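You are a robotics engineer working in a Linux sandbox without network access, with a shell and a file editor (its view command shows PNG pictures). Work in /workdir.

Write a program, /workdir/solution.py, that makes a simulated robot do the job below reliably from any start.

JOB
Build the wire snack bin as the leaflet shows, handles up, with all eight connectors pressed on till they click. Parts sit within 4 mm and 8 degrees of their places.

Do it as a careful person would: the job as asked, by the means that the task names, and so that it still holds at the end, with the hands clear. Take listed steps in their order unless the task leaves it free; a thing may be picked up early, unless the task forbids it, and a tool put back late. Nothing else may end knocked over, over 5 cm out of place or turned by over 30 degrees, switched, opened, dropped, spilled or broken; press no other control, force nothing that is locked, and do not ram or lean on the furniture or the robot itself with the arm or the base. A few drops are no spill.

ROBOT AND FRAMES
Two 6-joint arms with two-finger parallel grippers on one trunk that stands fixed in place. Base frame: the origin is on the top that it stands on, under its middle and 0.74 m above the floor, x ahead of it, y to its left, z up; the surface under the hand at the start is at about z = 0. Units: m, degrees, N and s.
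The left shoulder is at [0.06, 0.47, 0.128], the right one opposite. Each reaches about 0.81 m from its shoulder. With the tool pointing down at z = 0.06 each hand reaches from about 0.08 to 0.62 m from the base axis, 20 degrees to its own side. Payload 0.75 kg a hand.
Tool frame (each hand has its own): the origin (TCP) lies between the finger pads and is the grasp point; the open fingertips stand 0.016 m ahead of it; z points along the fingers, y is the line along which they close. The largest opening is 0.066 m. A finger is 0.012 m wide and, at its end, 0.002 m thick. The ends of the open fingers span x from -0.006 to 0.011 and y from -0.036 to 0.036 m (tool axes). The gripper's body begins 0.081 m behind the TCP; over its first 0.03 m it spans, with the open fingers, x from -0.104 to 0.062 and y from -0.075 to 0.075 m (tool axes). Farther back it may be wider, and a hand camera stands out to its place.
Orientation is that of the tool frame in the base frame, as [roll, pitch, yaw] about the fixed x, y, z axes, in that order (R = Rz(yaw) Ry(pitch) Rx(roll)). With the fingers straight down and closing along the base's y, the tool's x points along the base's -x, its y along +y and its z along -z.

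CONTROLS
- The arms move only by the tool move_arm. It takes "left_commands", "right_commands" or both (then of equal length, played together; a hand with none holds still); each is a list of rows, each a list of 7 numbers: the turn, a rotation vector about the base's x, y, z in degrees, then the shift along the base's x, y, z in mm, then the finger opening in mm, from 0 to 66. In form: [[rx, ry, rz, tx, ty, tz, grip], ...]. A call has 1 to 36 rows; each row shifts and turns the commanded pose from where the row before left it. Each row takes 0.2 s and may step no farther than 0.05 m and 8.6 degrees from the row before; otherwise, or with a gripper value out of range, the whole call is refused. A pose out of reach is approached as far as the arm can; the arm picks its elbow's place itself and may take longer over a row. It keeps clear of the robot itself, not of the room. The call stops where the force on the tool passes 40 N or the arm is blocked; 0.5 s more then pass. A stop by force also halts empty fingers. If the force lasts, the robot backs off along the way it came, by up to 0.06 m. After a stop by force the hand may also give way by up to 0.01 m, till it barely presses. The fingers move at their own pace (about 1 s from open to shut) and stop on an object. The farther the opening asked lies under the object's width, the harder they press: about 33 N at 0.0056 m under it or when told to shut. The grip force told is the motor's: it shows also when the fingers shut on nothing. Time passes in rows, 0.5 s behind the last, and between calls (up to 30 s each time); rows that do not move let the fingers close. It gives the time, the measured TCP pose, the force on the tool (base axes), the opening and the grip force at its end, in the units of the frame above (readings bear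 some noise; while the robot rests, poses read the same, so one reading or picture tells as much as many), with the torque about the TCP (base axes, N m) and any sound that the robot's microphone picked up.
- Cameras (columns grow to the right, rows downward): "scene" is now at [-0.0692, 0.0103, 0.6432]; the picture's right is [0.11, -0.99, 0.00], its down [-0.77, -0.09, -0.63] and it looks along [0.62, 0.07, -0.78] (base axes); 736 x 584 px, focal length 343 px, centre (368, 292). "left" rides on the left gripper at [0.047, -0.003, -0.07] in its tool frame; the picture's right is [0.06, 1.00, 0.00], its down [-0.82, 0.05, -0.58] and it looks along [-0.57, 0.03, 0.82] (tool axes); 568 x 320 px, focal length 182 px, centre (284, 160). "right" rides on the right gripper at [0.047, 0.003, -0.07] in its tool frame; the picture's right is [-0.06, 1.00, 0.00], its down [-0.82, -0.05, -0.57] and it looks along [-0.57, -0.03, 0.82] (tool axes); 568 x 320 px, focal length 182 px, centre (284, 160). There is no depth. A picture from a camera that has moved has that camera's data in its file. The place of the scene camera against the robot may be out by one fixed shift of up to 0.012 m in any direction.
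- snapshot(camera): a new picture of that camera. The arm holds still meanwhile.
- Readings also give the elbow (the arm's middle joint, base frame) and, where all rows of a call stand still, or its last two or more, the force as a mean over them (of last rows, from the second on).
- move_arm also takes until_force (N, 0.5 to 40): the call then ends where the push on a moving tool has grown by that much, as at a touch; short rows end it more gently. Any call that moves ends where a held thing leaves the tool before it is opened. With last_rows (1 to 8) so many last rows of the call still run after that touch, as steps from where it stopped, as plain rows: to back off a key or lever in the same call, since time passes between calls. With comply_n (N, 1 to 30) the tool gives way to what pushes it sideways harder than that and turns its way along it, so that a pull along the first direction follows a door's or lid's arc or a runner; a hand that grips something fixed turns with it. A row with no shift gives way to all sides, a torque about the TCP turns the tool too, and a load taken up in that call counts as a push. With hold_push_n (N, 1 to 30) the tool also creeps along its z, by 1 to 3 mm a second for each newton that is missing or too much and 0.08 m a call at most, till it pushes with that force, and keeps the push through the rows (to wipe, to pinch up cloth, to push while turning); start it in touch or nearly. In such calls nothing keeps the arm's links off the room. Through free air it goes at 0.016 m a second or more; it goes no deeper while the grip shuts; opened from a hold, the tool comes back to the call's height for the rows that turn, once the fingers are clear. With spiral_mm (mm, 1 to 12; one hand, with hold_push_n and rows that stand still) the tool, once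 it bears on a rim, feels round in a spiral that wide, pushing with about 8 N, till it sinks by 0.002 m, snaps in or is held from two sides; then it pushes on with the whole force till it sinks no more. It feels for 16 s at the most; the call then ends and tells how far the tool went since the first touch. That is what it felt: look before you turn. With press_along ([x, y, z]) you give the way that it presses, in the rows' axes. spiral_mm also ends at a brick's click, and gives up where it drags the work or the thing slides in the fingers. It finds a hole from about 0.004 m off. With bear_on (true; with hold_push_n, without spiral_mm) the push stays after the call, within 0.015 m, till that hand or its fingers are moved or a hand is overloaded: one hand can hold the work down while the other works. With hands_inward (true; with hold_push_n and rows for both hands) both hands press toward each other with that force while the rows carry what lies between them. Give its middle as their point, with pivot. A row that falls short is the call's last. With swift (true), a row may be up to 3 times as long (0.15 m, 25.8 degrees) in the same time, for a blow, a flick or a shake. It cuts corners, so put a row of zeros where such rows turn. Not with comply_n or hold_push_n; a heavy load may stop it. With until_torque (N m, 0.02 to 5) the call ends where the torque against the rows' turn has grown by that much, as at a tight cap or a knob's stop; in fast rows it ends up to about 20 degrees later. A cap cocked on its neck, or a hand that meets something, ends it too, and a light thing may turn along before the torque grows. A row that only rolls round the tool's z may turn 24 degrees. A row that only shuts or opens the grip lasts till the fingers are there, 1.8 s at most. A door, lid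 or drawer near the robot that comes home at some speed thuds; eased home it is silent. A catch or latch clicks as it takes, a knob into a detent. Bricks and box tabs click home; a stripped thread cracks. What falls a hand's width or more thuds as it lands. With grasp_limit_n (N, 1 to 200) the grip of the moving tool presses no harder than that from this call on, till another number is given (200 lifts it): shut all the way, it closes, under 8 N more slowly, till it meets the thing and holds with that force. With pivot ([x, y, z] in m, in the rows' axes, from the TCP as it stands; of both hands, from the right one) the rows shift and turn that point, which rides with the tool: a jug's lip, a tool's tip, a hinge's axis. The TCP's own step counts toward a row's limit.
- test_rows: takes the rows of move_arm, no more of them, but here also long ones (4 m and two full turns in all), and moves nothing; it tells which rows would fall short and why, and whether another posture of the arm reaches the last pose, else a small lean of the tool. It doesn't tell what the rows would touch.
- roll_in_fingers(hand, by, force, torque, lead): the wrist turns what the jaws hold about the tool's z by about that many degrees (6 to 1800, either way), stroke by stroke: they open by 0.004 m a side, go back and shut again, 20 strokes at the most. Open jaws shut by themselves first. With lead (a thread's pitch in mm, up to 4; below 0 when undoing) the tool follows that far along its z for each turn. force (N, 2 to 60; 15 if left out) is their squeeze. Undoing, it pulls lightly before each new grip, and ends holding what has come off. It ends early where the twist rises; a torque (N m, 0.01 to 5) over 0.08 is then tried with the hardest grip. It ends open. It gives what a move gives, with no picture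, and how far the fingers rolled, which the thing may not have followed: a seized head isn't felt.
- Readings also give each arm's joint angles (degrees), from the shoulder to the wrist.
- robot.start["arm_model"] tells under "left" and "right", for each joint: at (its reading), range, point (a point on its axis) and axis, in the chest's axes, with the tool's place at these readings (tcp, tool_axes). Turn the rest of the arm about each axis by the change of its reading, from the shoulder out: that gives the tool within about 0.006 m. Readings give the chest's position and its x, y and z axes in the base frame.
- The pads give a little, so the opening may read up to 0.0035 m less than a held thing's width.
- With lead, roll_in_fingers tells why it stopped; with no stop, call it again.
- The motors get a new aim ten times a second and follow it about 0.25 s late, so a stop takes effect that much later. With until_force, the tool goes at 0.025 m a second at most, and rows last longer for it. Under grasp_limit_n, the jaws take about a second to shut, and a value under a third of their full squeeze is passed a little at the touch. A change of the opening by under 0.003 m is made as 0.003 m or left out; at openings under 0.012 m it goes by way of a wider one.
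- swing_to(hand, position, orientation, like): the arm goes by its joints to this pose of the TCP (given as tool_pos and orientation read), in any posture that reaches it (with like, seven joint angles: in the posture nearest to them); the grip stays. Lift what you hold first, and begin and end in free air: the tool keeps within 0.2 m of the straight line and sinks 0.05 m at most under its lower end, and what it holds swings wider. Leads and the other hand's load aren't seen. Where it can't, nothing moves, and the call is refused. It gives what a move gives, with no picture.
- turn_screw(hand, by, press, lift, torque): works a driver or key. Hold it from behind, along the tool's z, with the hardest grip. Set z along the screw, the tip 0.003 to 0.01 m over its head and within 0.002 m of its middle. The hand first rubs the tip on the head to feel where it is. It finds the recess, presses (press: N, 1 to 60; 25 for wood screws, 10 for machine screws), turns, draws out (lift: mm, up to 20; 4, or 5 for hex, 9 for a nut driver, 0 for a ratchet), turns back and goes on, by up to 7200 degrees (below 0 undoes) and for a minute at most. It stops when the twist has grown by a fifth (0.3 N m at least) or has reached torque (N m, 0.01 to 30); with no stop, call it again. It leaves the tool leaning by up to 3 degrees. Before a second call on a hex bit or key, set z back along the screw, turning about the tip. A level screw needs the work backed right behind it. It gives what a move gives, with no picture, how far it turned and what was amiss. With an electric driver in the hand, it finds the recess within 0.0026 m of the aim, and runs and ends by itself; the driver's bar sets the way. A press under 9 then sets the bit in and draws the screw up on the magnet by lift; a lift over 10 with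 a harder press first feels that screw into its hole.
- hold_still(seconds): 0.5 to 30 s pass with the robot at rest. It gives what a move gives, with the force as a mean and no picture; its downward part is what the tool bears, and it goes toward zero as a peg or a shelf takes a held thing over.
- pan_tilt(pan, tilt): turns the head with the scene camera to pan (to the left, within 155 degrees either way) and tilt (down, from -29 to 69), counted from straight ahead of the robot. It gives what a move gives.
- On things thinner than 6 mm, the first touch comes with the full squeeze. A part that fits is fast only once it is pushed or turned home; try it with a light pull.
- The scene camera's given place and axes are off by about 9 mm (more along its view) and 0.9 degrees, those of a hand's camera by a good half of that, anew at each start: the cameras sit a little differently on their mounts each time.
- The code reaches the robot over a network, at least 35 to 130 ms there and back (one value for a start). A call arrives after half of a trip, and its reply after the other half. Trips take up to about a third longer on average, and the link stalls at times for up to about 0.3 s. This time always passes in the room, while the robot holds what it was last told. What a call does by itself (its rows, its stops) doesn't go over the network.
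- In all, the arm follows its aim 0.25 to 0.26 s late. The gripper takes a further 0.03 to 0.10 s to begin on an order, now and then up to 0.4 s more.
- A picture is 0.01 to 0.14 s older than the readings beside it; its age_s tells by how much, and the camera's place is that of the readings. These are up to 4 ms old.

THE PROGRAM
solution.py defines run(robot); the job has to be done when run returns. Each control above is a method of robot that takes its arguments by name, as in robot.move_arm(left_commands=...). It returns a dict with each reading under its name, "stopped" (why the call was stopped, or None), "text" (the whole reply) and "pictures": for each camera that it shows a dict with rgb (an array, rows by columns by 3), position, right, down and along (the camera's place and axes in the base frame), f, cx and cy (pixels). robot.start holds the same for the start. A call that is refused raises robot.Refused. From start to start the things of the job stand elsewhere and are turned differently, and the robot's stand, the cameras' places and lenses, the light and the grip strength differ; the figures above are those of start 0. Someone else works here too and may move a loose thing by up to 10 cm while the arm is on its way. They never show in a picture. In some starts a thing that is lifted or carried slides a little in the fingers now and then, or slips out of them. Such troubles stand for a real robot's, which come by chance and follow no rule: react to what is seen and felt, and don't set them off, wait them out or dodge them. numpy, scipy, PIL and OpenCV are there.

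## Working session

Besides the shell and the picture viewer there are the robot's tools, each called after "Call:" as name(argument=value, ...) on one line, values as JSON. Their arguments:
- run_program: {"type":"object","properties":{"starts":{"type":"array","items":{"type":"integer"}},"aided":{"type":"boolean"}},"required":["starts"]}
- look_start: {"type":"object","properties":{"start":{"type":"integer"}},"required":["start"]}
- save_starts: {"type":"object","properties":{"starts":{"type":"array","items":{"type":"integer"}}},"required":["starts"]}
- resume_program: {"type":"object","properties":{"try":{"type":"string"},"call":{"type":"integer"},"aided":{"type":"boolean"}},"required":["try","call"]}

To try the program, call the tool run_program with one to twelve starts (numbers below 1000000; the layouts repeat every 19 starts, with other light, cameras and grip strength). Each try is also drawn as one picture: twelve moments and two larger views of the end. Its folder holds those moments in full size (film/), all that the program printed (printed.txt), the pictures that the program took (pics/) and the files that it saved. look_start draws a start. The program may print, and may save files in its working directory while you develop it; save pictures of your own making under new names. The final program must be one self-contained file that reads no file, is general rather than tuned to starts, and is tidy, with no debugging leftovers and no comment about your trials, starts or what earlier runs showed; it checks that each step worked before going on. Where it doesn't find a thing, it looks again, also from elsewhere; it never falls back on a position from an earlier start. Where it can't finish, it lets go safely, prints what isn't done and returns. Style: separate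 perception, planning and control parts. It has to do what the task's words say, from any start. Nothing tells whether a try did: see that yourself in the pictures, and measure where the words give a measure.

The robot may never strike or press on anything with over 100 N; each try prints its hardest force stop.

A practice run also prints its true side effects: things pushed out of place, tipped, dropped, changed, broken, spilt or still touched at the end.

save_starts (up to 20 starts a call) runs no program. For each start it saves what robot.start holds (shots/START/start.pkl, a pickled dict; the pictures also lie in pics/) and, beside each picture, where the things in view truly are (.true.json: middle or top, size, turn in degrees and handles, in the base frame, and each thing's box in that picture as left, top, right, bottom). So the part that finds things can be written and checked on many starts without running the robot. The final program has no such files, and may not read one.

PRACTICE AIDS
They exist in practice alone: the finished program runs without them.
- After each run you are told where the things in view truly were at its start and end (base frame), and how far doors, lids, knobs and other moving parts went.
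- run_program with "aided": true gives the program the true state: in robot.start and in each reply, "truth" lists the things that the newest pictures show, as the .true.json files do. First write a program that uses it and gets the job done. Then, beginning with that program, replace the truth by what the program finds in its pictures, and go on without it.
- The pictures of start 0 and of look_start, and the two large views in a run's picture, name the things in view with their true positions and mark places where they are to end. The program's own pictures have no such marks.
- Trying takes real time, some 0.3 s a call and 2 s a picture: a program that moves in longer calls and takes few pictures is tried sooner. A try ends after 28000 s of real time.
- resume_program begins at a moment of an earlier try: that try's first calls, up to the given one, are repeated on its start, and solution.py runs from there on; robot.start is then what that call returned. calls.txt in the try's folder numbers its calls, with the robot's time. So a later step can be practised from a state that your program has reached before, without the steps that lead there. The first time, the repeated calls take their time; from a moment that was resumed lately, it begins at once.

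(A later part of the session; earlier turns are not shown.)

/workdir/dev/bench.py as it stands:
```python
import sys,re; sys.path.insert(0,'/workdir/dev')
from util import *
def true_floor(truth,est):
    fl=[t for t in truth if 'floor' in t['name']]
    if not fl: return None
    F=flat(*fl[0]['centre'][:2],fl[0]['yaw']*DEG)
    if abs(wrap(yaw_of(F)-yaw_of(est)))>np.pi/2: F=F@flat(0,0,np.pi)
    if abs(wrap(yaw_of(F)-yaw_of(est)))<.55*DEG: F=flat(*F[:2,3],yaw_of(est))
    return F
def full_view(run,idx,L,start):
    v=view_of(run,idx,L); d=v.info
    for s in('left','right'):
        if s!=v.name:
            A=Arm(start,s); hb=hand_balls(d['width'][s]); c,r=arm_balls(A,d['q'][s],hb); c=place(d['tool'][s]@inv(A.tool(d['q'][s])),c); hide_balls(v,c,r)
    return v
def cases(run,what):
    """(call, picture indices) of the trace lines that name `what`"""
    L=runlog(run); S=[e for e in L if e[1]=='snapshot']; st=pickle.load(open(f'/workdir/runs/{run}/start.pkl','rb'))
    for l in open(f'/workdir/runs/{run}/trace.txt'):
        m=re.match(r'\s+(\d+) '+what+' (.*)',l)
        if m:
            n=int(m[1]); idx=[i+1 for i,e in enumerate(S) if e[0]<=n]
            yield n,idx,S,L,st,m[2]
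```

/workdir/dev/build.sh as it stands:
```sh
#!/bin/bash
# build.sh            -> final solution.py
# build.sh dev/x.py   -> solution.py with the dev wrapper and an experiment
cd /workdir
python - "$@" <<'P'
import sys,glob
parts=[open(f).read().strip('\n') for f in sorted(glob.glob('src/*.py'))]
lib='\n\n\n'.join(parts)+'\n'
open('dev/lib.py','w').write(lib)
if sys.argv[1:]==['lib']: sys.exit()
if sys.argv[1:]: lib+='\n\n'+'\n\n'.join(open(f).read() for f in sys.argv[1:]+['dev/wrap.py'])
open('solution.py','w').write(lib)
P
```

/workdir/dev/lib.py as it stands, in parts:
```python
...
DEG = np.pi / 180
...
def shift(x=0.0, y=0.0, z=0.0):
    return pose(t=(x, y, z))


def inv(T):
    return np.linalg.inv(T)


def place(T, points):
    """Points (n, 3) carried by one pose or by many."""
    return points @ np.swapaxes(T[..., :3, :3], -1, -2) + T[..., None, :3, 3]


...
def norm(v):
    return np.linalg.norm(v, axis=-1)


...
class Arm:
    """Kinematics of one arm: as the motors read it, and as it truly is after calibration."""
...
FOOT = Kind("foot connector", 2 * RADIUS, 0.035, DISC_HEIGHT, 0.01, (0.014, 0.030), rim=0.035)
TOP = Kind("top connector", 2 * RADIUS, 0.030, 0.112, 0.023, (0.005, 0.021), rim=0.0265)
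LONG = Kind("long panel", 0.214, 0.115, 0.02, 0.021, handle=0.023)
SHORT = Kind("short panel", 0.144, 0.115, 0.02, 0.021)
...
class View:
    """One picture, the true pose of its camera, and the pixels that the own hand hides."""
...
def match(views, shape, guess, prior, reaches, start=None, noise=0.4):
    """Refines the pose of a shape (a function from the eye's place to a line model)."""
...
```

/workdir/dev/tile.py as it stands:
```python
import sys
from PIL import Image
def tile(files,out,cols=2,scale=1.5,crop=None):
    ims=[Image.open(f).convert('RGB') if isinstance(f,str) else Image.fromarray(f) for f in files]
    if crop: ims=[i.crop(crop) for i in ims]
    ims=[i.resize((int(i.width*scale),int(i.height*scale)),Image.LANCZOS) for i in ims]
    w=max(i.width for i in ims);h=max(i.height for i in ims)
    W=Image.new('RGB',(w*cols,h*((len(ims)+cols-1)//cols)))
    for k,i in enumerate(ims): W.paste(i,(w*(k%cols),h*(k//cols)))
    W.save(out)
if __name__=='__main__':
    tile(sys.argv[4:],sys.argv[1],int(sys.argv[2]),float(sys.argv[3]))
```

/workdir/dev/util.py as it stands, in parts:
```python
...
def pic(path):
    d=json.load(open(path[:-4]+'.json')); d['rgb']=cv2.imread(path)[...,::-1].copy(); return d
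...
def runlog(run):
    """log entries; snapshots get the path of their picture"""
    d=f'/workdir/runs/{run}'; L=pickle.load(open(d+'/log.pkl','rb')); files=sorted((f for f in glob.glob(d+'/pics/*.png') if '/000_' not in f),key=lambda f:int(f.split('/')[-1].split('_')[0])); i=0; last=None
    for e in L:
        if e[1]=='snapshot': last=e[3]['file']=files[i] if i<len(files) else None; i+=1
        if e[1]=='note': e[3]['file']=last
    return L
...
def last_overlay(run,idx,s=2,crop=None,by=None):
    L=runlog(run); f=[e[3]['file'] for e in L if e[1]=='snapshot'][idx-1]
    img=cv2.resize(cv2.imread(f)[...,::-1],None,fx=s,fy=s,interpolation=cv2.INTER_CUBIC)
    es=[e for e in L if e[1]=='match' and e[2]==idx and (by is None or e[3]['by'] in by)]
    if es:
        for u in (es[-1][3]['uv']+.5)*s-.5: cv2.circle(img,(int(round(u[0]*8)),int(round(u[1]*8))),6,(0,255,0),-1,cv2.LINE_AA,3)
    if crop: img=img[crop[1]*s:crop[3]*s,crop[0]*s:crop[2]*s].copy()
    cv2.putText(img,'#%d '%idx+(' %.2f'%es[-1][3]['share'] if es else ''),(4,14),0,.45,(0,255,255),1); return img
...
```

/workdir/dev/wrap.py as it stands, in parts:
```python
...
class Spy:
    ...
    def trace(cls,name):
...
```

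```bash
cd /workdir && ls runs/011_start15 runs/011_start15/film | head -50; cat runs/011_start15/printed.txt | tail; grep -v '^      [0-9]' runs/011_start15/trace.txt | cut -c1-190 | head -230
```

```text
runs/011_start15:
calls.txt
ck_132.pkl
ck_168.pkl
ck_199.pkl
ck_318.pkl
ck_410.pkl
ck_42.pkl
ck_484.pkl
ck_532.pkl
ck_578.pkl
ck_610.pkl
ck_652.pkl
ck_69.pkl
ck_696.pkl
ck_738.pkl
ck_781.pkl
ck_822.pkl
ck_866.pkl
ck_910.pkl
ck_954.pkl
ck_997.pkl
film
film.png
log.pkl
pics
printed.txt
solution.py
start.pkl
trace.txt

runs/011_start15/film:
00_0s.png
01_82s.png
02_131s.png
03_261s.png
04_436s.png
05_566s.png
06_705s.png
07_820s.png
08_1059s.png
09_1274s.png
10_1341s.png
11_1541s.png
Setback: no place to look from
Setback: no place to look from
Setback: no place to look from
Setback: no place to look from
Setback: no place to look from
Setback: no place to look from
Setback: no place to look from
Setback: no place to look from
Not done: a top connector is not fitted; a top connector is not fitted
calls 1027 pics 191 wall 2235 cpu 82
0 survey wall 0 cpu 0
2 look_over_table wall 9 cpu 1
   3 sight_floor scene#1 True
   3 sight_fixtures scene#1 True
3 calibrate right wall 11 cpu 1
   5 sight_fingers right#2 None
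   5 sight_floor right#2 True [ 0.02 -1.85 -1.51] cost 3 n 1
   7 sight_fingers right#3 None
   7 sight_floor right#3 True [-0.16 -1.49 -0.54] cost 5 n 1
   9 sight_fingers right#4 None
   9 sight_floor right#4 True [-0.07 -0.49  0.83] cost 7 n 1
   11 sight_fingers right#5 None
   11 sight_floor right#5 True [ 0.07  0.45 -1.35] cost 14 n 1
   13 sight_fingers right#6 None
   13 sight_floor right#6 True [-0.03 -0.09  0.21] cost 14 n 1
   15 sight_fingers right#7 None
   15 sight_floor right#7 True [-0.04 -0.34  0.02] cost 14 n 1
16 calibrate left wall 45 cpu 3
   18 sight_fingers left#8 None
   18 sight_floor left#8 True [ 0.11 -0.58  1.45] cost 17 n 1
   20 sight_fingers left#9 None
   20 sight_floor left#9 True [ 0.   -0.31  1.71] cost 21 n 1
   22 sight_fingers left#10 None
   22 sight_floor left#10 True [-0.05  0.55 -0.9 ] cost 24 n 1
   24 sight_fingers left#11 None
   24 sight_floor left#11 True [ 0.08 -0.92  0.54] cost 31 n 1
   26 sight_fingers left#12 None
   26 sight_floor left#12 True [-0.01 -0.    0.49] cost 32 n 1
   29 sight_fingers left#13 None
   29 sight_floor left#13 True [ 0.   -0.1   0.22] cost 33 n 1
30 take_stock wall 87 cpu 4
30 look_over_table wall 87 cpu 4
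   31 sight_floor scene#14 True [-0.    0.01  0.02] cost 33 n 1
   31 sight_fixtures scene#14 True
31 find_panels wall 88 cpu 5
   35 sight_panels None
36 find_connectors wall 102 cpu 6
   42 sight_connectors None
42 build wall 112 cpu 8
42 next_seat wall 112 cpu 8
checkpoint  42
42 fit_connector foot connector 1 wall 112 cpu 8
42 fetch_connector foot connector wall 112 cpu 8
   44 sight_connector left#20 True [ 0.01  0.04 -6.3   0.96  0.14 -0.89]
   46 sight_connector left#21 True [-0.02  0.05  0.17  0.08  0.18 -0.06]
46 take left wall 126 cpu 10
51 lift left wall 133 cpu 10
52 bring_in 1 wall 137 cpu 10
52 line_up 1 wall 137 cpu 10
   54 sight_floor left#22 True [-0.01  0.05 -0.23] cost 36 n 1
   54 sight_held_connector left#22 True [-0.32 -0.48  0.16 -0.71 -0.29  0.74]
54 sink left wall 143 cpu 10
60 press left wall 152 cpu 10
   ! 65 heard: snap
67 let_go left wall 165 cpu 10
   BIN [-0.1  2.  -1.6] f[-110 75 24 y-1 t2]
69 next_seat wall 167 cpu 10
checkpoint  69
69 drag_floor wall 167 cpu 10
   71 sight_floor left#23 False [0. 0. 0.] cost 36 n 1
71 take left wall 177 cpu 13
80 let_go left wall 197 cpu 13
82 find_floor left wall 200 cpu 13
   84 sight_floor left#24 True [-3.41 -4.75 -6.36] cost 35 n 2
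   BIN [-0.2  2.5 -2.1] f[-111 76 24 y1 t2]
84 drag_floor wall 206 cpu 14
   86 sight_floor left#25 False [0. 0. 0.] cost 35 n 2
86 take left wall 217 cpu 16
95 let_go left wall 237 cpu 16
97 find_floor left wall 239 cpu 16
   99 sight_floor left#26 True [-0.49 -1.13 -0.99] cost 36 n 3
   BIN [-0.4  2.9 -1.2] f[-111 75 25 y2 t2]
99 drag_floor wall 247 cpu 16
   BIN [-0.4  2.9 -1.2] f[-111 75 25 y2 t2]
99 fit_connector foot connector 0 wall 249 cpu 19
99 fetch_connector foot connector wall 249 cpu 19
   101 sight_connector left#27 True [ 0.09  0.04 -0.94  0.76 -0.34  0.34]
101 take left wall 257 cpu 20
106 lift left wall 263 cpu 20
107 bring_in 0 wall 268 cpu 20
107 line_up 0 wall 268 cpu 20
   109 sight_floor left#28 True [-0.03 -0.05  0.07] cost 36 n 3
   109 sight_held_connector left#28 False [0. 0. 0. 0. 0. 0.]
109 sink left wall 275 cpu 20
119 press left wall 294 cpu 20
   ! 130 heard: snap | stopped in row 3 (left hand): the force on the tool passed its limit at 45 N (the readings are from after the stop); the commanded pose is now the measured one
130 let_go left wall 316 cpu 20
   BIN [-0.3  2.9 -2.3] f[-111 75 25 y2 t2] f[110 75 24 y0 t0]
132 next_seat wall 318 cpu 20
checkpoint  132
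132 fit_connector foot connector 2 wall 318 cpu 20
132 fetch_connector foot connector wall 318 cpu 20
   134 sight_connector left#29 True [ 0.    0.    0.12  0.54 -0.28  0.7 ]
134 take left wall 324 cpu 21
139 lift left wall 329 cpu 21
140 bring_in 2 wall 332 cpu 21
140 line_up 2 wall 332 cpu 21
   142 sight_floor left#30 True [ 0.02 -0.21 -0.42] cost 38 n 4
   142 sight_held_connector left#30 True [-0.79 -0.95 -2.19 -0.76 -0.4   1.08]
142 sink left wall 343 cpu 21
154 press left wall 361 cpu 21
   ! 164 heard: snap
166 let_go left wall 385 cpu 21
   BIN [-0.3  3.1 -6.9] f[-110 76 25 y1 t1] f[-111 -75 24 y-2 t1] f[110 74 24 y-1 t1]
168 next_seat wall 388 cpu 21
checkpoint  168
168 fit_connector foot connector 3 wall 388 cpu 21
168 fetch_connector foot connector wall 388 cpu 21
   170 sight_connector left#31 True [ 0.08 -0.01  3.05  0.43  0.01  0.92]
170 take left wall 393 cpu 22
175 lift left wall 401 cpu 22
176 bring_in 3 wall 405 cpu 22
176 line_up 3 wall 405 cpu 22
   178 sight_floor left#32 False [0. 0. 0.] cost 38 n 4
178 find_floor right wall 413 cpu 22
   180 sight_floor right#33 True [-0.45  0.15 -5.41] cost 40 n 5
   180 sight_held_connector left#32 True [ 0.67 -0.72  1.73  0.41 -0.52  0.19]
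180 sink left wall 422 cpu 23
192 press left wall 444 cpu 23
   ! 195 heard: snap
197 let_go left wall 452 cpu 23
   BIN [ 0.1  3.  -1.5] f[-110 76 25 y1 t1] f[-111 -75 24 y-2 t1] f[109 -76 24 y0 t0] f[110 74 24 y-1 t0]
199 next_seat wall 455 cpu 23
checkpoint  199
200 fit_panel long panel 0 wall 458 cpu 23
200 fetch_panel long panel wall 458 cpu 23
   204 sight_panel True [0.01 0.01 0.05 0.36 0.58 0.04]
204 take right wall 467 cpu 23
209 lift right wall 472 cpu 23
210 hand_over right wall 475 cpu 23
   213 sight_held_panel True [ 0.06  0.28  0.47  2.88 -1.32 -0.28]
214 take left wall 499 cpu 24
219 let_go right wall 510 cpu 24
   224 sight_held_panel True [ 0.01  0.23 -0.27 -1.26 -1.11 -0.66]
224 bring_in 0 wall 523 cpu 25
224 line_up 0 wall 523 cpu 25
   228 sight_floor right#39 True [ 0.06 -0.02 -0.16] cost 41 n 6
   228 sight_floor left#40 True [-0.06 -0.34 -0.14] cost 44 n 6
   228 sight_held_panel True [ 0.91  0.27 -1.18 -0.14 -0.94 -2.73]
228 sink left wall 537 cpu 25
239 lift left wall 561 cpu 25
240 line_up 0 wall 565 cpu 25
   244 sight_floor right#41 True [-0.34  0.83  0.26] cost 45 n 7
   244 sight_floor left#42 False [0. 0. 0.] cost 45 n 7
   244 sight_held_panel True [ 0.78  6.09  0.41  9.93 -0.05  2.3 ]
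   248 sight_floor right#43 True [ 0.03 -0.01 -0.16] cost 46 n 7
   248 sight_floor left#44 False [0. 0. 0.] cost 46 n 7
   248 sight_held_panel True [-2.34 -0.2   0.97  1.68  5.27  2.19]
248 sink left wall 583 cpu 27
261 press left wall 609 cpu 27
264 let_go left wall 616 cpu 27
   268 sight_wall True [  0.94   5.9    0.19 -10.9   -0.68  10.81]
268 take left wall 621 cpu 27
273 lift left wall 626 cpu 27
274 bring_in 0 wall 629 cpu 27
274 line_up 0 wall 629 cpu 27
   278 sight_floor right#47 True [-0.14  0.16 -0.57] cost 47 n 8
   278 sight_floor left#48 False [0. 0. 0.] cost 47 n 8
   278 sight_held_panel True [ 0.18 -0.17 -0.44  1.36 -1.05  5.92]
278 sink left wall 636 cpu 28
288 let_go left wall 652 cpu 28
   292 sight_wall True [ 1.95  0.13 -0.08  0.81  1.01  0.06]
292 take left wall 657 cpu 28
297 lift left wall 663 cpu 28
298 bring_in 0 wall 666 cpu 28
298 line_up 0 wall 666 cpu 28
   302 sight_floor right#51 True [-0.01 -0.04  0.3 ] cost 46 n 9
   302 sight_floor left#52 False [0. 0. 0.] cost 46 n 9
   302 sight_held_panel True [ 0.24  0.28 -0.67  0.76 -0.85 -0.22]
302 sink left wall 671 cpu 29
314 let_go left wall 698 cpu 29
   318 sight_wall True [ 0.13  0.28 -0.07  0.44 -0.44  0.45]
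   BIN [-0.4  3.4 -1. ] f[-110 -76 24 y-2 t0] f[-110 74 24 y1 t0] f[110 -75 24 y1 t0] f[110 75 24 y0 t1] l[-0 74 89 y0 t0]
318 next_seat wall 706 cpu 30
checkpoint  318
319 fit_panel long panel 2 wall 709 cpu 30
319 fetch_panel long panel wall 709 cpu 30
   323 sight_panel True [-0.22  0.09 -0.11  0.06 -0.2   0.05]
323 take right wall 719 cpu 30
328 lift right wall 727 cpu 30
329 hand_over right wall 730 cpu 30
   331 sight_held_panel True [ 0.05  0.26  0.2   1.85 -1.6   0.35]
332 take left wall 750 cpu 30
337 let_go right wall 759 cpu 30
   342 sight_held_panel True [-0.04  0.1   0.07  0.44 -0.32 -1.17]
342 bring_in 2 wall 770 cpu 31
342 line_up 2 wall 770 cpu 31
   346 sight_floor right#60 True [0.01 0.07 0.38] cost 51 n 10
   346 sight_floor left#61 True [-0.02  0.06 -0.1 ] cost 52 n 10
   346 sight_held_panel True [-0.52  0.63 -0.33  2.07  0.24  0.04]
346 sink left wall 785 cpu 32
357 let_go left wall 804 cpu 32
   361 sight_wall True [-1.72  0.04  0.55  4.27 -0.76  0.19]
361 take left wall 809 cpu 32
366 lift left wall 815 cpu 32
367 bring_in 2 wall 817 cpu 32
367 line_up 2 wall 817 cpu 32
   371 sight_floor right#64 True [ 0.53  3.1  -0.46] cost 60 n 11
   371 sight_floor left#65 True [ 0.01  0.09 -0.09] cost 61 n 11
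   371 sight_held_panel True [-0.11 -0.13 -0.19 -0.26 -0.39  0.61]
371 sink left wall 822 cpu 33
378 press left wall 834 cpu 33
381 let_go left wall 839 cpu 33
   385 sight_wall True [-0.97  5.51 -0.24 -6.14  0.19 10.45]
385 take left wall 844 cpu 33
390 lift left wall 849 cpu 33
391 bring_in 2 wall 853 cpu 33
391 line_up 2 wall 853 cpu 33
   395 sight_floor right#68 True [-0.05 -0.02 -0.4 ] cost 90 n 12
   395 sight_floor left#69 False [0. 0. 0.] cost 90 n 12
   395 sight_held_panel True [ 0.14  0.25 -0.16  0.47 -0.7   0.17]
395 sink left wall 859 cpu 34
406 let_go left wall 882 cpu 34
   410 sight_wall True [-0.38 -0.16  0.1   0.54 -0.04 -0.07]
   BIN [ 0.1  3.1 -1.4] f[-110 -74 24 y-2 t0] f[-110 76 24 y1 t0] f[110 -75 24 y0 t0] f[110 75 24 y0 t0] l[0 -74 89 y0 t0] l[1 75 89 y0 t0]
410 next_seat wall 890 cpu 35
checkpoint  410
411 fit_panel short panel 1 wall 893 cpu 35
411 fetch_panel short panel wall 893 cpu 35
   415 sight_panel True [ 0.2  -0.14 -0.05  0.13  0.07  0.28]
415 take right wall 906 cpu 35
420 lift right wall 914 cpu 35
421 hand_over right wall 918 cpu 35
   424 sight_held_panel True [ 0.07  0.36  0.28  2.17 -0.92 -1.28]
425 take left wall 943 cpu 35
430 let_go right wall 957 cpu 35
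   435 sight_held_panel True [ 0.04  0.01 -0.12 -0.81 -1.17 -2.14]
435 bring_in 1 wall 975 cpu 36
435 line_up 1 wall 975 cpu 36
   440 sight_floor right#77 True [0.07 0.12 0.74] cost 92 n 13
```

View /workdir/start0/pics/000_scene.png

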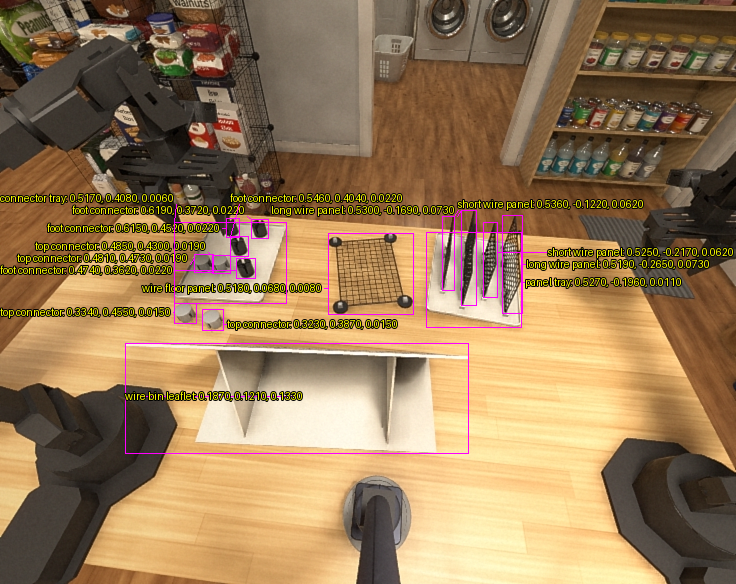

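```bash
cd /workdir && grep -v '^      [0-9]' runs/011_start15/trace.txt | cut -c1-200 | sed -n 230,340p
```

```text
   440 sight_floor right#77 True [0.07 0.12 0.74] cost 92 n 13
   440 sight_floor left#78 True [-0.03 -0.21 -0.4 ] cost 95 n 13
   440 sight_held_panel True [-0.2  -1.31  0.14  0.74  2.48  0.89]
440 sink left wall 1000 cpu 37
453 let_go left wall 1028 cpu 37
   457 sight_wall True [-2.36  1.51 -0.41  2.55  2.16 -6.44]
457 take left wall 1036 cpu 38
462 lift left wall 1046 cpu 38
463 bring_in 1 wall 1052 cpu 38
463 line_up 1 wall 1052 cpu 38
   467 sight_floor right#81 True [0.04 1.02 0.76] cost 103 n 14
   467 sight_floor left#82 True [-0.04 -0.23 -0.65] cost 107 n 14
   467 sight_held_panel True [-0.08 -2.78  0.01  1.36  1.12 -6.75]
467 sink left wall 1058 cpu 38
478 let_go left wall 1080 cpu 38
   482 sight_wall False [0. 0. 0. 0. 0. 0.]
   484 sight_wall True [-1.    0.64  0.68 -0.11  0.15 -1.47]
   BIN [ 0.   3.4 -1.8] f[-110 76 24 y1 t1] f[-111 -74 24 y-2 t1] f[109 -75 24 y0 t0] f[110 75 24 y0 t0] l[0 -75 89 y0 t0] l[0 75 89 y0 t0] s[-109 2 78 y0 t1]
484 next_seat wall 1094 cpu 39
checkpoint  484
485 fit_panel short panel 3 wall 1099 cpu 39
485 fetch_panel short panel wall 1099 cpu 39
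   489 sight_panel True [ 0.28 -0.07 -0.91 -0.2  -0.62  0.32]
489 take right wall 1111 cpu 39
494 lift right wall 1117 cpu 39
495 hand_over right wall 1120 cpu 39
   497 sight_held_panel True [ 0.02  4.16  0.38  8.45 -1.02 -4.4 ]
498 take left wall 1139 cpu 40
503 let_go right wall 1150 cpu 40
   508 sight_held_panel True [-0.05  0.17 -0.1  -1.31 -0.89 -3.18]
508 bring_in 3 wall 1167 cpu 40
508 line_up 3 wall 1167 cpu 40
   512 sight_floor right#91 True [-0.07 -0.14 -0.07] cost 108 n 15
   512 sight_floor left#92 True [ 0.01  0.3  -0.17] cost 112 n 15
   512 sight_held_panel True [ 0.05  0.01 -0.09  0.61  0.45  0.3 ]
512 sink left wall 1184 cpu 41
528 let_go left wall 1227 cpu 41
   532 sight_wall True [-0.37 -0.1  -0.13 -1.99 -0.65  0.29]
   BIN [ 0.1  2.2 -1.6] f[-110 -74 24 y-2 t1] f[-110 76 24 y1 t1] f[109 -75 24 y1 t0] f[110 75 24 y0 t0] l[-1 75 89 y0 t1] l[0 -75 89 y0 t0] s[-110 1 78 y0 t0] s[109 1 78 y0 t0]
532 next_seat wall 1235 cpu 42
checkpoint  532
533 fit_connector top connector 0 wall 1239 cpu 42
533 fetch_connector top connector wall 1239 cpu 42
   535 sight_connector left#95 True [-0.06  0.08  0.31  0.48  0.01 -0.06]
535 take left wall 1243 cpu 42
540 lift left wall 1250 cpu 42
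541 bring_in 0 wall 1252 cpu 42
541 line_up 0 wall 1252 cpu 42
   545 sight_floor right#96 False [0. 0. 0.] cost 112 n 15
   545 sight_floor left#97 False [0. 0. 0.] cost 112 n 15
545 find_floor right wall 1274 cpu 43
   547 sight_floor right#98 True [-0.03 -0.87 -0.2 ] cost 114 n 16
   547 sight_held_connector left#97 True [-0.24  0.1  -0.42 -0.1  -0.28  0.31]
   547 sight_wall True [ 0.26 -0.1   0.01 -1.83  0.68 -0.37]
   547 sight_wall False [0. 0. 0. 0. 0. 0.]
547 sink left wall 1285 cpu 44
      entry [-1.01 -0.33]
554 lift left wall 1304 cpu 44
555 line_up 0 wall 1307 cpu 44
   559 sight_floor right#99 False [0. 0. 0.] cost 114 n 16
   559 sight_floor left#100 False [0. 0. 0.] cost 114 n 16
559 find_floor right wall 1326 cpu 44
   561 sight_floor right#101 True [ 0.08 -0.11  0.3 ] cost 117 n 17
   561 sight_held_connector left#100 True [ 0.29 -0.19  0.31 -0.16 -0.1   0.2 ]
   561 sight_wall True [ 0.3  -0.03 -0.16  0.23 -0.13 -0.09]
   561 sight_wall True [ 0.32 -1.12  0.06  1.78 -0.65 -0.01]
561 sink left wall 1332 cpu 46
      entry [-1.28 -0.86]
570 press left wall 1349 cpu 46
   ! 574 heard: snap
576 let_go left wall 1367 cpu 46
   BIN [ 0.1  2.2 -0.7] f[-110 -75 24 y-1 t0] f[-110 75 24 y1 t0] f[110 -75 24 y1 t0] f[110 75 24 y0 t0] l[0 74 89 y0 t1] l[1 -76 89 y0 t0] s[-109 0 78 y0 t0] s[110 -1 78 y0 t0] t[110 74 127 y0 t0]
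578 next_seat wall 1372 cpu 46
checkpoint  578
579 fit_connector top connector 1 wall 1376 cpu 46
579 fetch_connector top connector wall 1376 cpu 46
   582 sight_connector left#102 True [-0.31  0.23  1.33  1.15 -0.04 -0.62]
582 take left wall 1386 cpu 46
587 lift left wall 1394 cpu 46
588 bring_in 1 wall 1396 cpu 46
588 line_up 1 wall 1396 cpu 46
   592 sight_floor right#103 True [ 0.24 -0.82 -0.17] cost 117 n 18
   592 sight_floor left#104 False [0. 0. 0.] cost 117 n 18
   592 sight_held_connector left#104 True [-0.14  0.94 -0.81  1.71 -0.33 -0.37]
   592 sight_wall False [0. 0. 0. 0. 0. 0.]
   592 sight_wall True [-0.01 -0.04  0.25  0.93  0.25 -0.13]
592 sink left wall 1416 cpu 48
      entry [ 0.16 -0.53]
603 press left wall 1437 cpu 48
   ! 606 heard: snap
608 let_go left wall 1451 cpu 48
   BIN [-0.2  3.  -0.5] f[-110 -75 24 y-1 t0] f[-110 75 24 y1 t0] f[110 -75 24 y1 t0] f[110 75 24 y0 t0] l[0 74 89 y0 t0] l[1 -75 89 y0 t0] s[-110 -1 78 y0 t0] s[110 -1 78 y0 t0] t[-110 74 127 y-1 t0]
610 next_seat wall 1456 cpu 48
checkpoint  610
611 fit_connector top connector 2 wall 1460 cpu 48
611 fetch_connector top connector wall 1460 cpu 48
   613 sight_connector left#105 True [-0.06  0.25 -0.42  0.85 -0.23 -0.74]
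613 take left wall 1463 cpu 48
618 lift left wall 1468 cpu 48
619 bring_in 2 wall 1470 cpu 48
619 line_up 2 wall 1470 cpu 48
   623 sight_floor right#106 False [0. 0. 0.] cost 117 n 18
   623 sight_floor left#107 False [0. 0. 0.] cost 117 n 18
623 find_floor right wall 1484 cpu 49
   TROUBLE in find_floor no place to look from
   TROUBLE in line_up no place to look from
   TROUBLE in bring_in no place to look from
   TROUBLE in fit_connector no place to look from
   BIN [-0.2  3.  -0.5] f[-110 -75 24 y-1 t0] f[-110 75 24 y1 t0] f[110 -75 24 y1 t0] f[110 75 24 y0 t0] l[0 74 89 y0 t0] l[1 -75 89 y0 t0] s[-110 -1 78 y0 t0] s[110 -1 78 y0 t0] t[-105 -77 158 y1 t3]
623 clear_hands wall 1484 cpu 49
624 put_back left wall 1487 cpu 49
```

```bash
cd /workdir && python - <<'P'
import sys; sys.path.insert(0,'dev')
from util import *
run='011_start15'
ims=[last_overlay(run,i,1) for i in (39,40,41,42,43,44,77,78,32)]
H=[np.hstack(ims[i:i+3]) for i in (0,3,6)]
cv2.imwrite('/tmp/a.png',np.vstack(H)[...,::-1])
P
```

```text
(no output)
```

View /tmp/a.png

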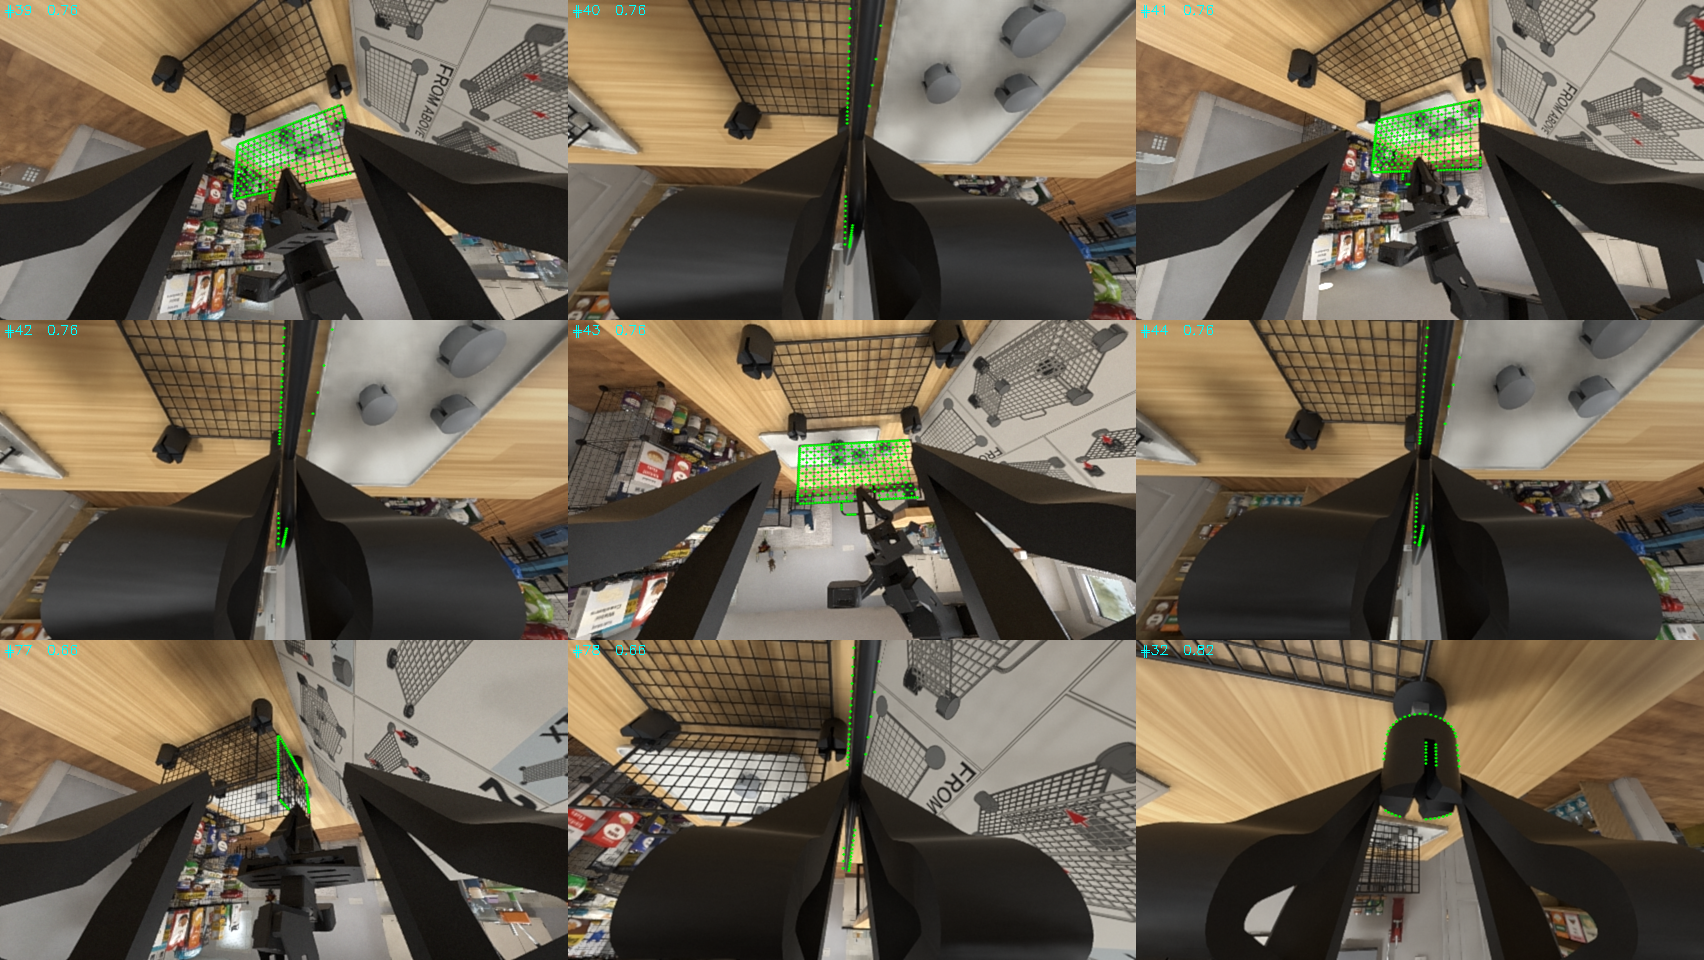

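```bash
cd /workdir && rm -f /tmp/held.pkl
cat > dev/mkcases.py <<'P'
import sys; sys.path.insert(0,'/workdir/dev')
from bench import *
import zlib
def lean(v,path): return dict(path=path,name=v.name,camera=v.camera,hidden=zlib.compress(np.packbits(v.hidden).tobytes()),index=v.index,info=v.info)
C=[]
for run in sys.argv[1:]:
    L=runlog(run); S=[e for e in L if e[1]=='snapshot']; st=pickle.load(open(f'/workdir/runs/{run}/start.pkl','rb')); cache={}
    def V(i):
        if i not in cache: cache[i]=lean(full_view(run,i,L,st),S[i-1][3]['file'])
        return cache[i]
    built=[]; cur=None
    for l in open(f'/workdir/runs/{run}/trace.txt'):
        m=re.match(r'\d+ fit_(connector|panel) (\w+) \w+ (\d)',l)
        if m: cur=(m[2],int(m[3])); bad=False
        if 'TROUBLE in fit_' in l: cur=None
        if l.startswith('   BIN') and cur: built.append(cur); cur=None
        m=re.match(r'\s+(\d+) (sight_held_panel|sight_wall|sight_floor|sight_held_connector) (.*)',l)
        if not m: continue
        n=int(m[1]); idx=[i+1 for i,e in enumerate(S) if e[0]<=n]; names=[S[i-1][2]['camera'] for i in idx]
        k=re.match(r'\w+#(\d+)',m[3])
        if k: use=[int(k[1])]
        elif m[2]=='sight_wall' and cur and cur[0]=='top': j=max(i for i in idx if names[i-1]=='left'); use=[j-1,j]
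        elif names[-1]=='left': use=idx[-2:]
        elif m[2]=='sight_held_panel' and names[-1]=='right' and names[-2]!='scene': j=max(i for i in idx if names[i-1]=='left'); use=[j-1,j]
        elif m[2]=='sight_held_panel' and names[-2]=='scene' and names[-1]=='right': use=idx[-2:]
        else: use=idx[-1:]
        truth={}
        for i in use:
            for t in S[i-1][3].get('truth',[]): truth[t['name'],tuple(t['centre'])]=t
        C.append(dict(run=run,n=n,what=m[2],txt=m[3],V=[V(i) for i in use],truth=list(truth.values()),built=list(built),cur=cur))
pickle.dump(C,open('/tmp/cases.pkl','wb')); print(Counter(c['what'] for c in C))
P
cat > dev/cs.py <<'P'
import sys; sys.path.insert(0,'/workdir/dev')
from bench import *
import zlib
CASES=pickle.load(open('/tmp/cases.pkl','rb')); KINDS=dict(foot=FOOT,top=TOP,long=LONG,short=SHORT)
def load(d):
    v=View(pic(d['path']),d['name']); v.camera=d['camera']; v.index=d['index']; v.info=d['info']
    v.hidden=np.unpackbits(np.frombuffer(zlib.decompress(d['hidden']),'uint8'))[:v.grey.size].reshape(v.grey.shape)>0
    return v
def of(what): return [c for c in CASES if c['what']==what]
def true_panel(c,kind,T,floor):
    """true centre in my frame, and the truth entry"""
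    F=true_floor(c['truth'],floor); m=(T@shift(z=(kind.height+kind.handle)/2))[:3,3]
    if F is None: return None,None
    ts=[(place(floor@inv(F),np.array([t['centre']]))[0],t) for t in c['truth'] if 'wire panel' in t['name']]
    ts=[x for x in ts if norm(x[0]-m)<.04]
    return ts[0] if ts else (None,None)
P
dev/build.sh lib; time python dev/mkcases.py 010_start1 011_start0 011_start2 011_start4 011_start10 011_start15; ls -la /tmp/cases.pkl; python - <<'P'
import sys; sys.path.insert(0,'/workdir/dev')
from cs import *
print(of('sight_held_panel')[3]['truth'])
st=pickle.load(open('/workdir/runs/011_start15/start.pkl','rb')); A=Arm(st,'right'); print(A.limits/DEG,A.hand,A.fore,A.upper)
P
```

```text
Counter({'sight_floor': 430, 'sight_held_panel': 108, 'sight_wall': 33, 'sight_held_connector': 29})
-rw-r--r-- 1 agent agent 2657915 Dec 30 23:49 /tmp/cases.pkl
[{'name': 'wire floor panel', 'centre': [0.405, 0.169, 0.008], 'size': [0.256, 0.186, 0.016], 'yaw': 89.0, 'tilt': 0, 'foot_top_z': [0.0, 0.016]}, {'name': 'long wire panel', 'centre': [0.476, 0.168, 0.089], 'size': [0.214, 0.004, 0.138], 'yaw': -91.0, 'tilt': 3, 'foot_top_z': [0.02, 0.158]}, {'name': 'short wire panel', 'centre': [0.492, -0.238, 0.062], 'size': [0.144, 0.004, 0.115], 'yaw': 173.0, 'tilt': 2, 'foot_top_z': [0.004, 0.119]}, {'name': 'long wire panel', 'centre': [0.357, 0.049, 0.235], 'size': [0.214, 0.004, 0.138], 'yaw': -74.0, 'tilt': 3, 'foot_top_z': [0.165, 0.306]}, {'name': 'short wire panel', 'centre': [0.504, -0.142, 0.062], 'size': [0.144, 0.004, 0.115], 'yaw': 173.0, 'tilt': 2, 'foot_top_z': [0.004, 0.119]}, {'name': 'foot connector', 'centre': [0.331, 0.28, 0.024], 'size': [0.036, 0.036, 0.035], 'yaw': 87.0, 'tilt': 0, 'foot_top_z': [0.006, 0.041]}, {'name': 'top connector', 'centre': [0.322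, 0.375, 0.015], 'size': [0.036, 0.036, 0.03], 'yaw': 3.0, 'tilt': 0, 'foot_top_z': [0.0, 0.03]}, {'name': 'foot connector', 'centre': [0.479, 0.058, 0.024], 'size': [0.036, 0.036, 0.035], 'yaw': 90.0, 'tilt': 1, 'foot_top_z': [0.006, 0.041]}, {'name': 'top connector', 'centre': [0.494, 0.486, 0.019], 'size': [0.036, 0.036, 0.03], 'yaw': -48.0, 'tilt': 0, 'foot_top_z': [0.004, 0.034]}, {'name': 'foot connector', 'centre': [0.481, 0.278, 0.024], 'size': [0.036, 0.036, 0.035], 'yaw': 89.0, 'tilt': 1, 'foot_top_z': [0.006, 0.041]}, {'name': 'top connector', 'centre': [0.337, 0.457, 0.015], 'size': [0.036, 0.036, 0.03], 'yaw': -149.0, 'tilt': 0, 'foot_top_z': [0.0, 0.03]}, {'name': 'foot connector', 'centre': [0.329, 0.06, 0.024], 'size': [0.036, 0.036, 0.035], 'yaw': -2.0, 'tilt': 0, 'foot_top_z': [0.006, 0.041]}, {'name': 'top connector', 'centre': [0.42, 0.459, 0.019], 'size': [0.036, 0.036, 0.03], 'yaw': 93.0, 'tilt': 0, 'foot_top_z': [0.004, 0.034]}, {'name': 'wire bin leaflet', 'centre': [0.191, 0.087, 0.133], 'size': [0.42, 0.193, 0.265], 'yaw': 87.0, 'tilt': 0, 'foot_top_z': [0.0, 0.265]}, {'name': 'panel tray', 'centre': [0.495, -0.216, 0.011], 'size': [0.21, 0.27, 0.022], 'yaw': 83.0, 'tilt': 0, 'foot_top_z': [0.0, 0.022]}, {'name': 'connector tray', 'centre': [0.523, 0.424, 0.006], 'size': [0.21, 0.27, 0.011], 'yaw': 93.0, 'tilt': 0, 'foot_top_z': [0.0, 0.011]}]
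[[-175.  175.]
 [-104.   70.]
 [   2.  178.]
 [-175.  175.]
 [-105.  126.]
 [-175.  175.]] 0.2 0.3 [ 0.06 -0.    0.3 ]
real	0m9.922s
user	0m9.253s
sys	0m0.318s
```

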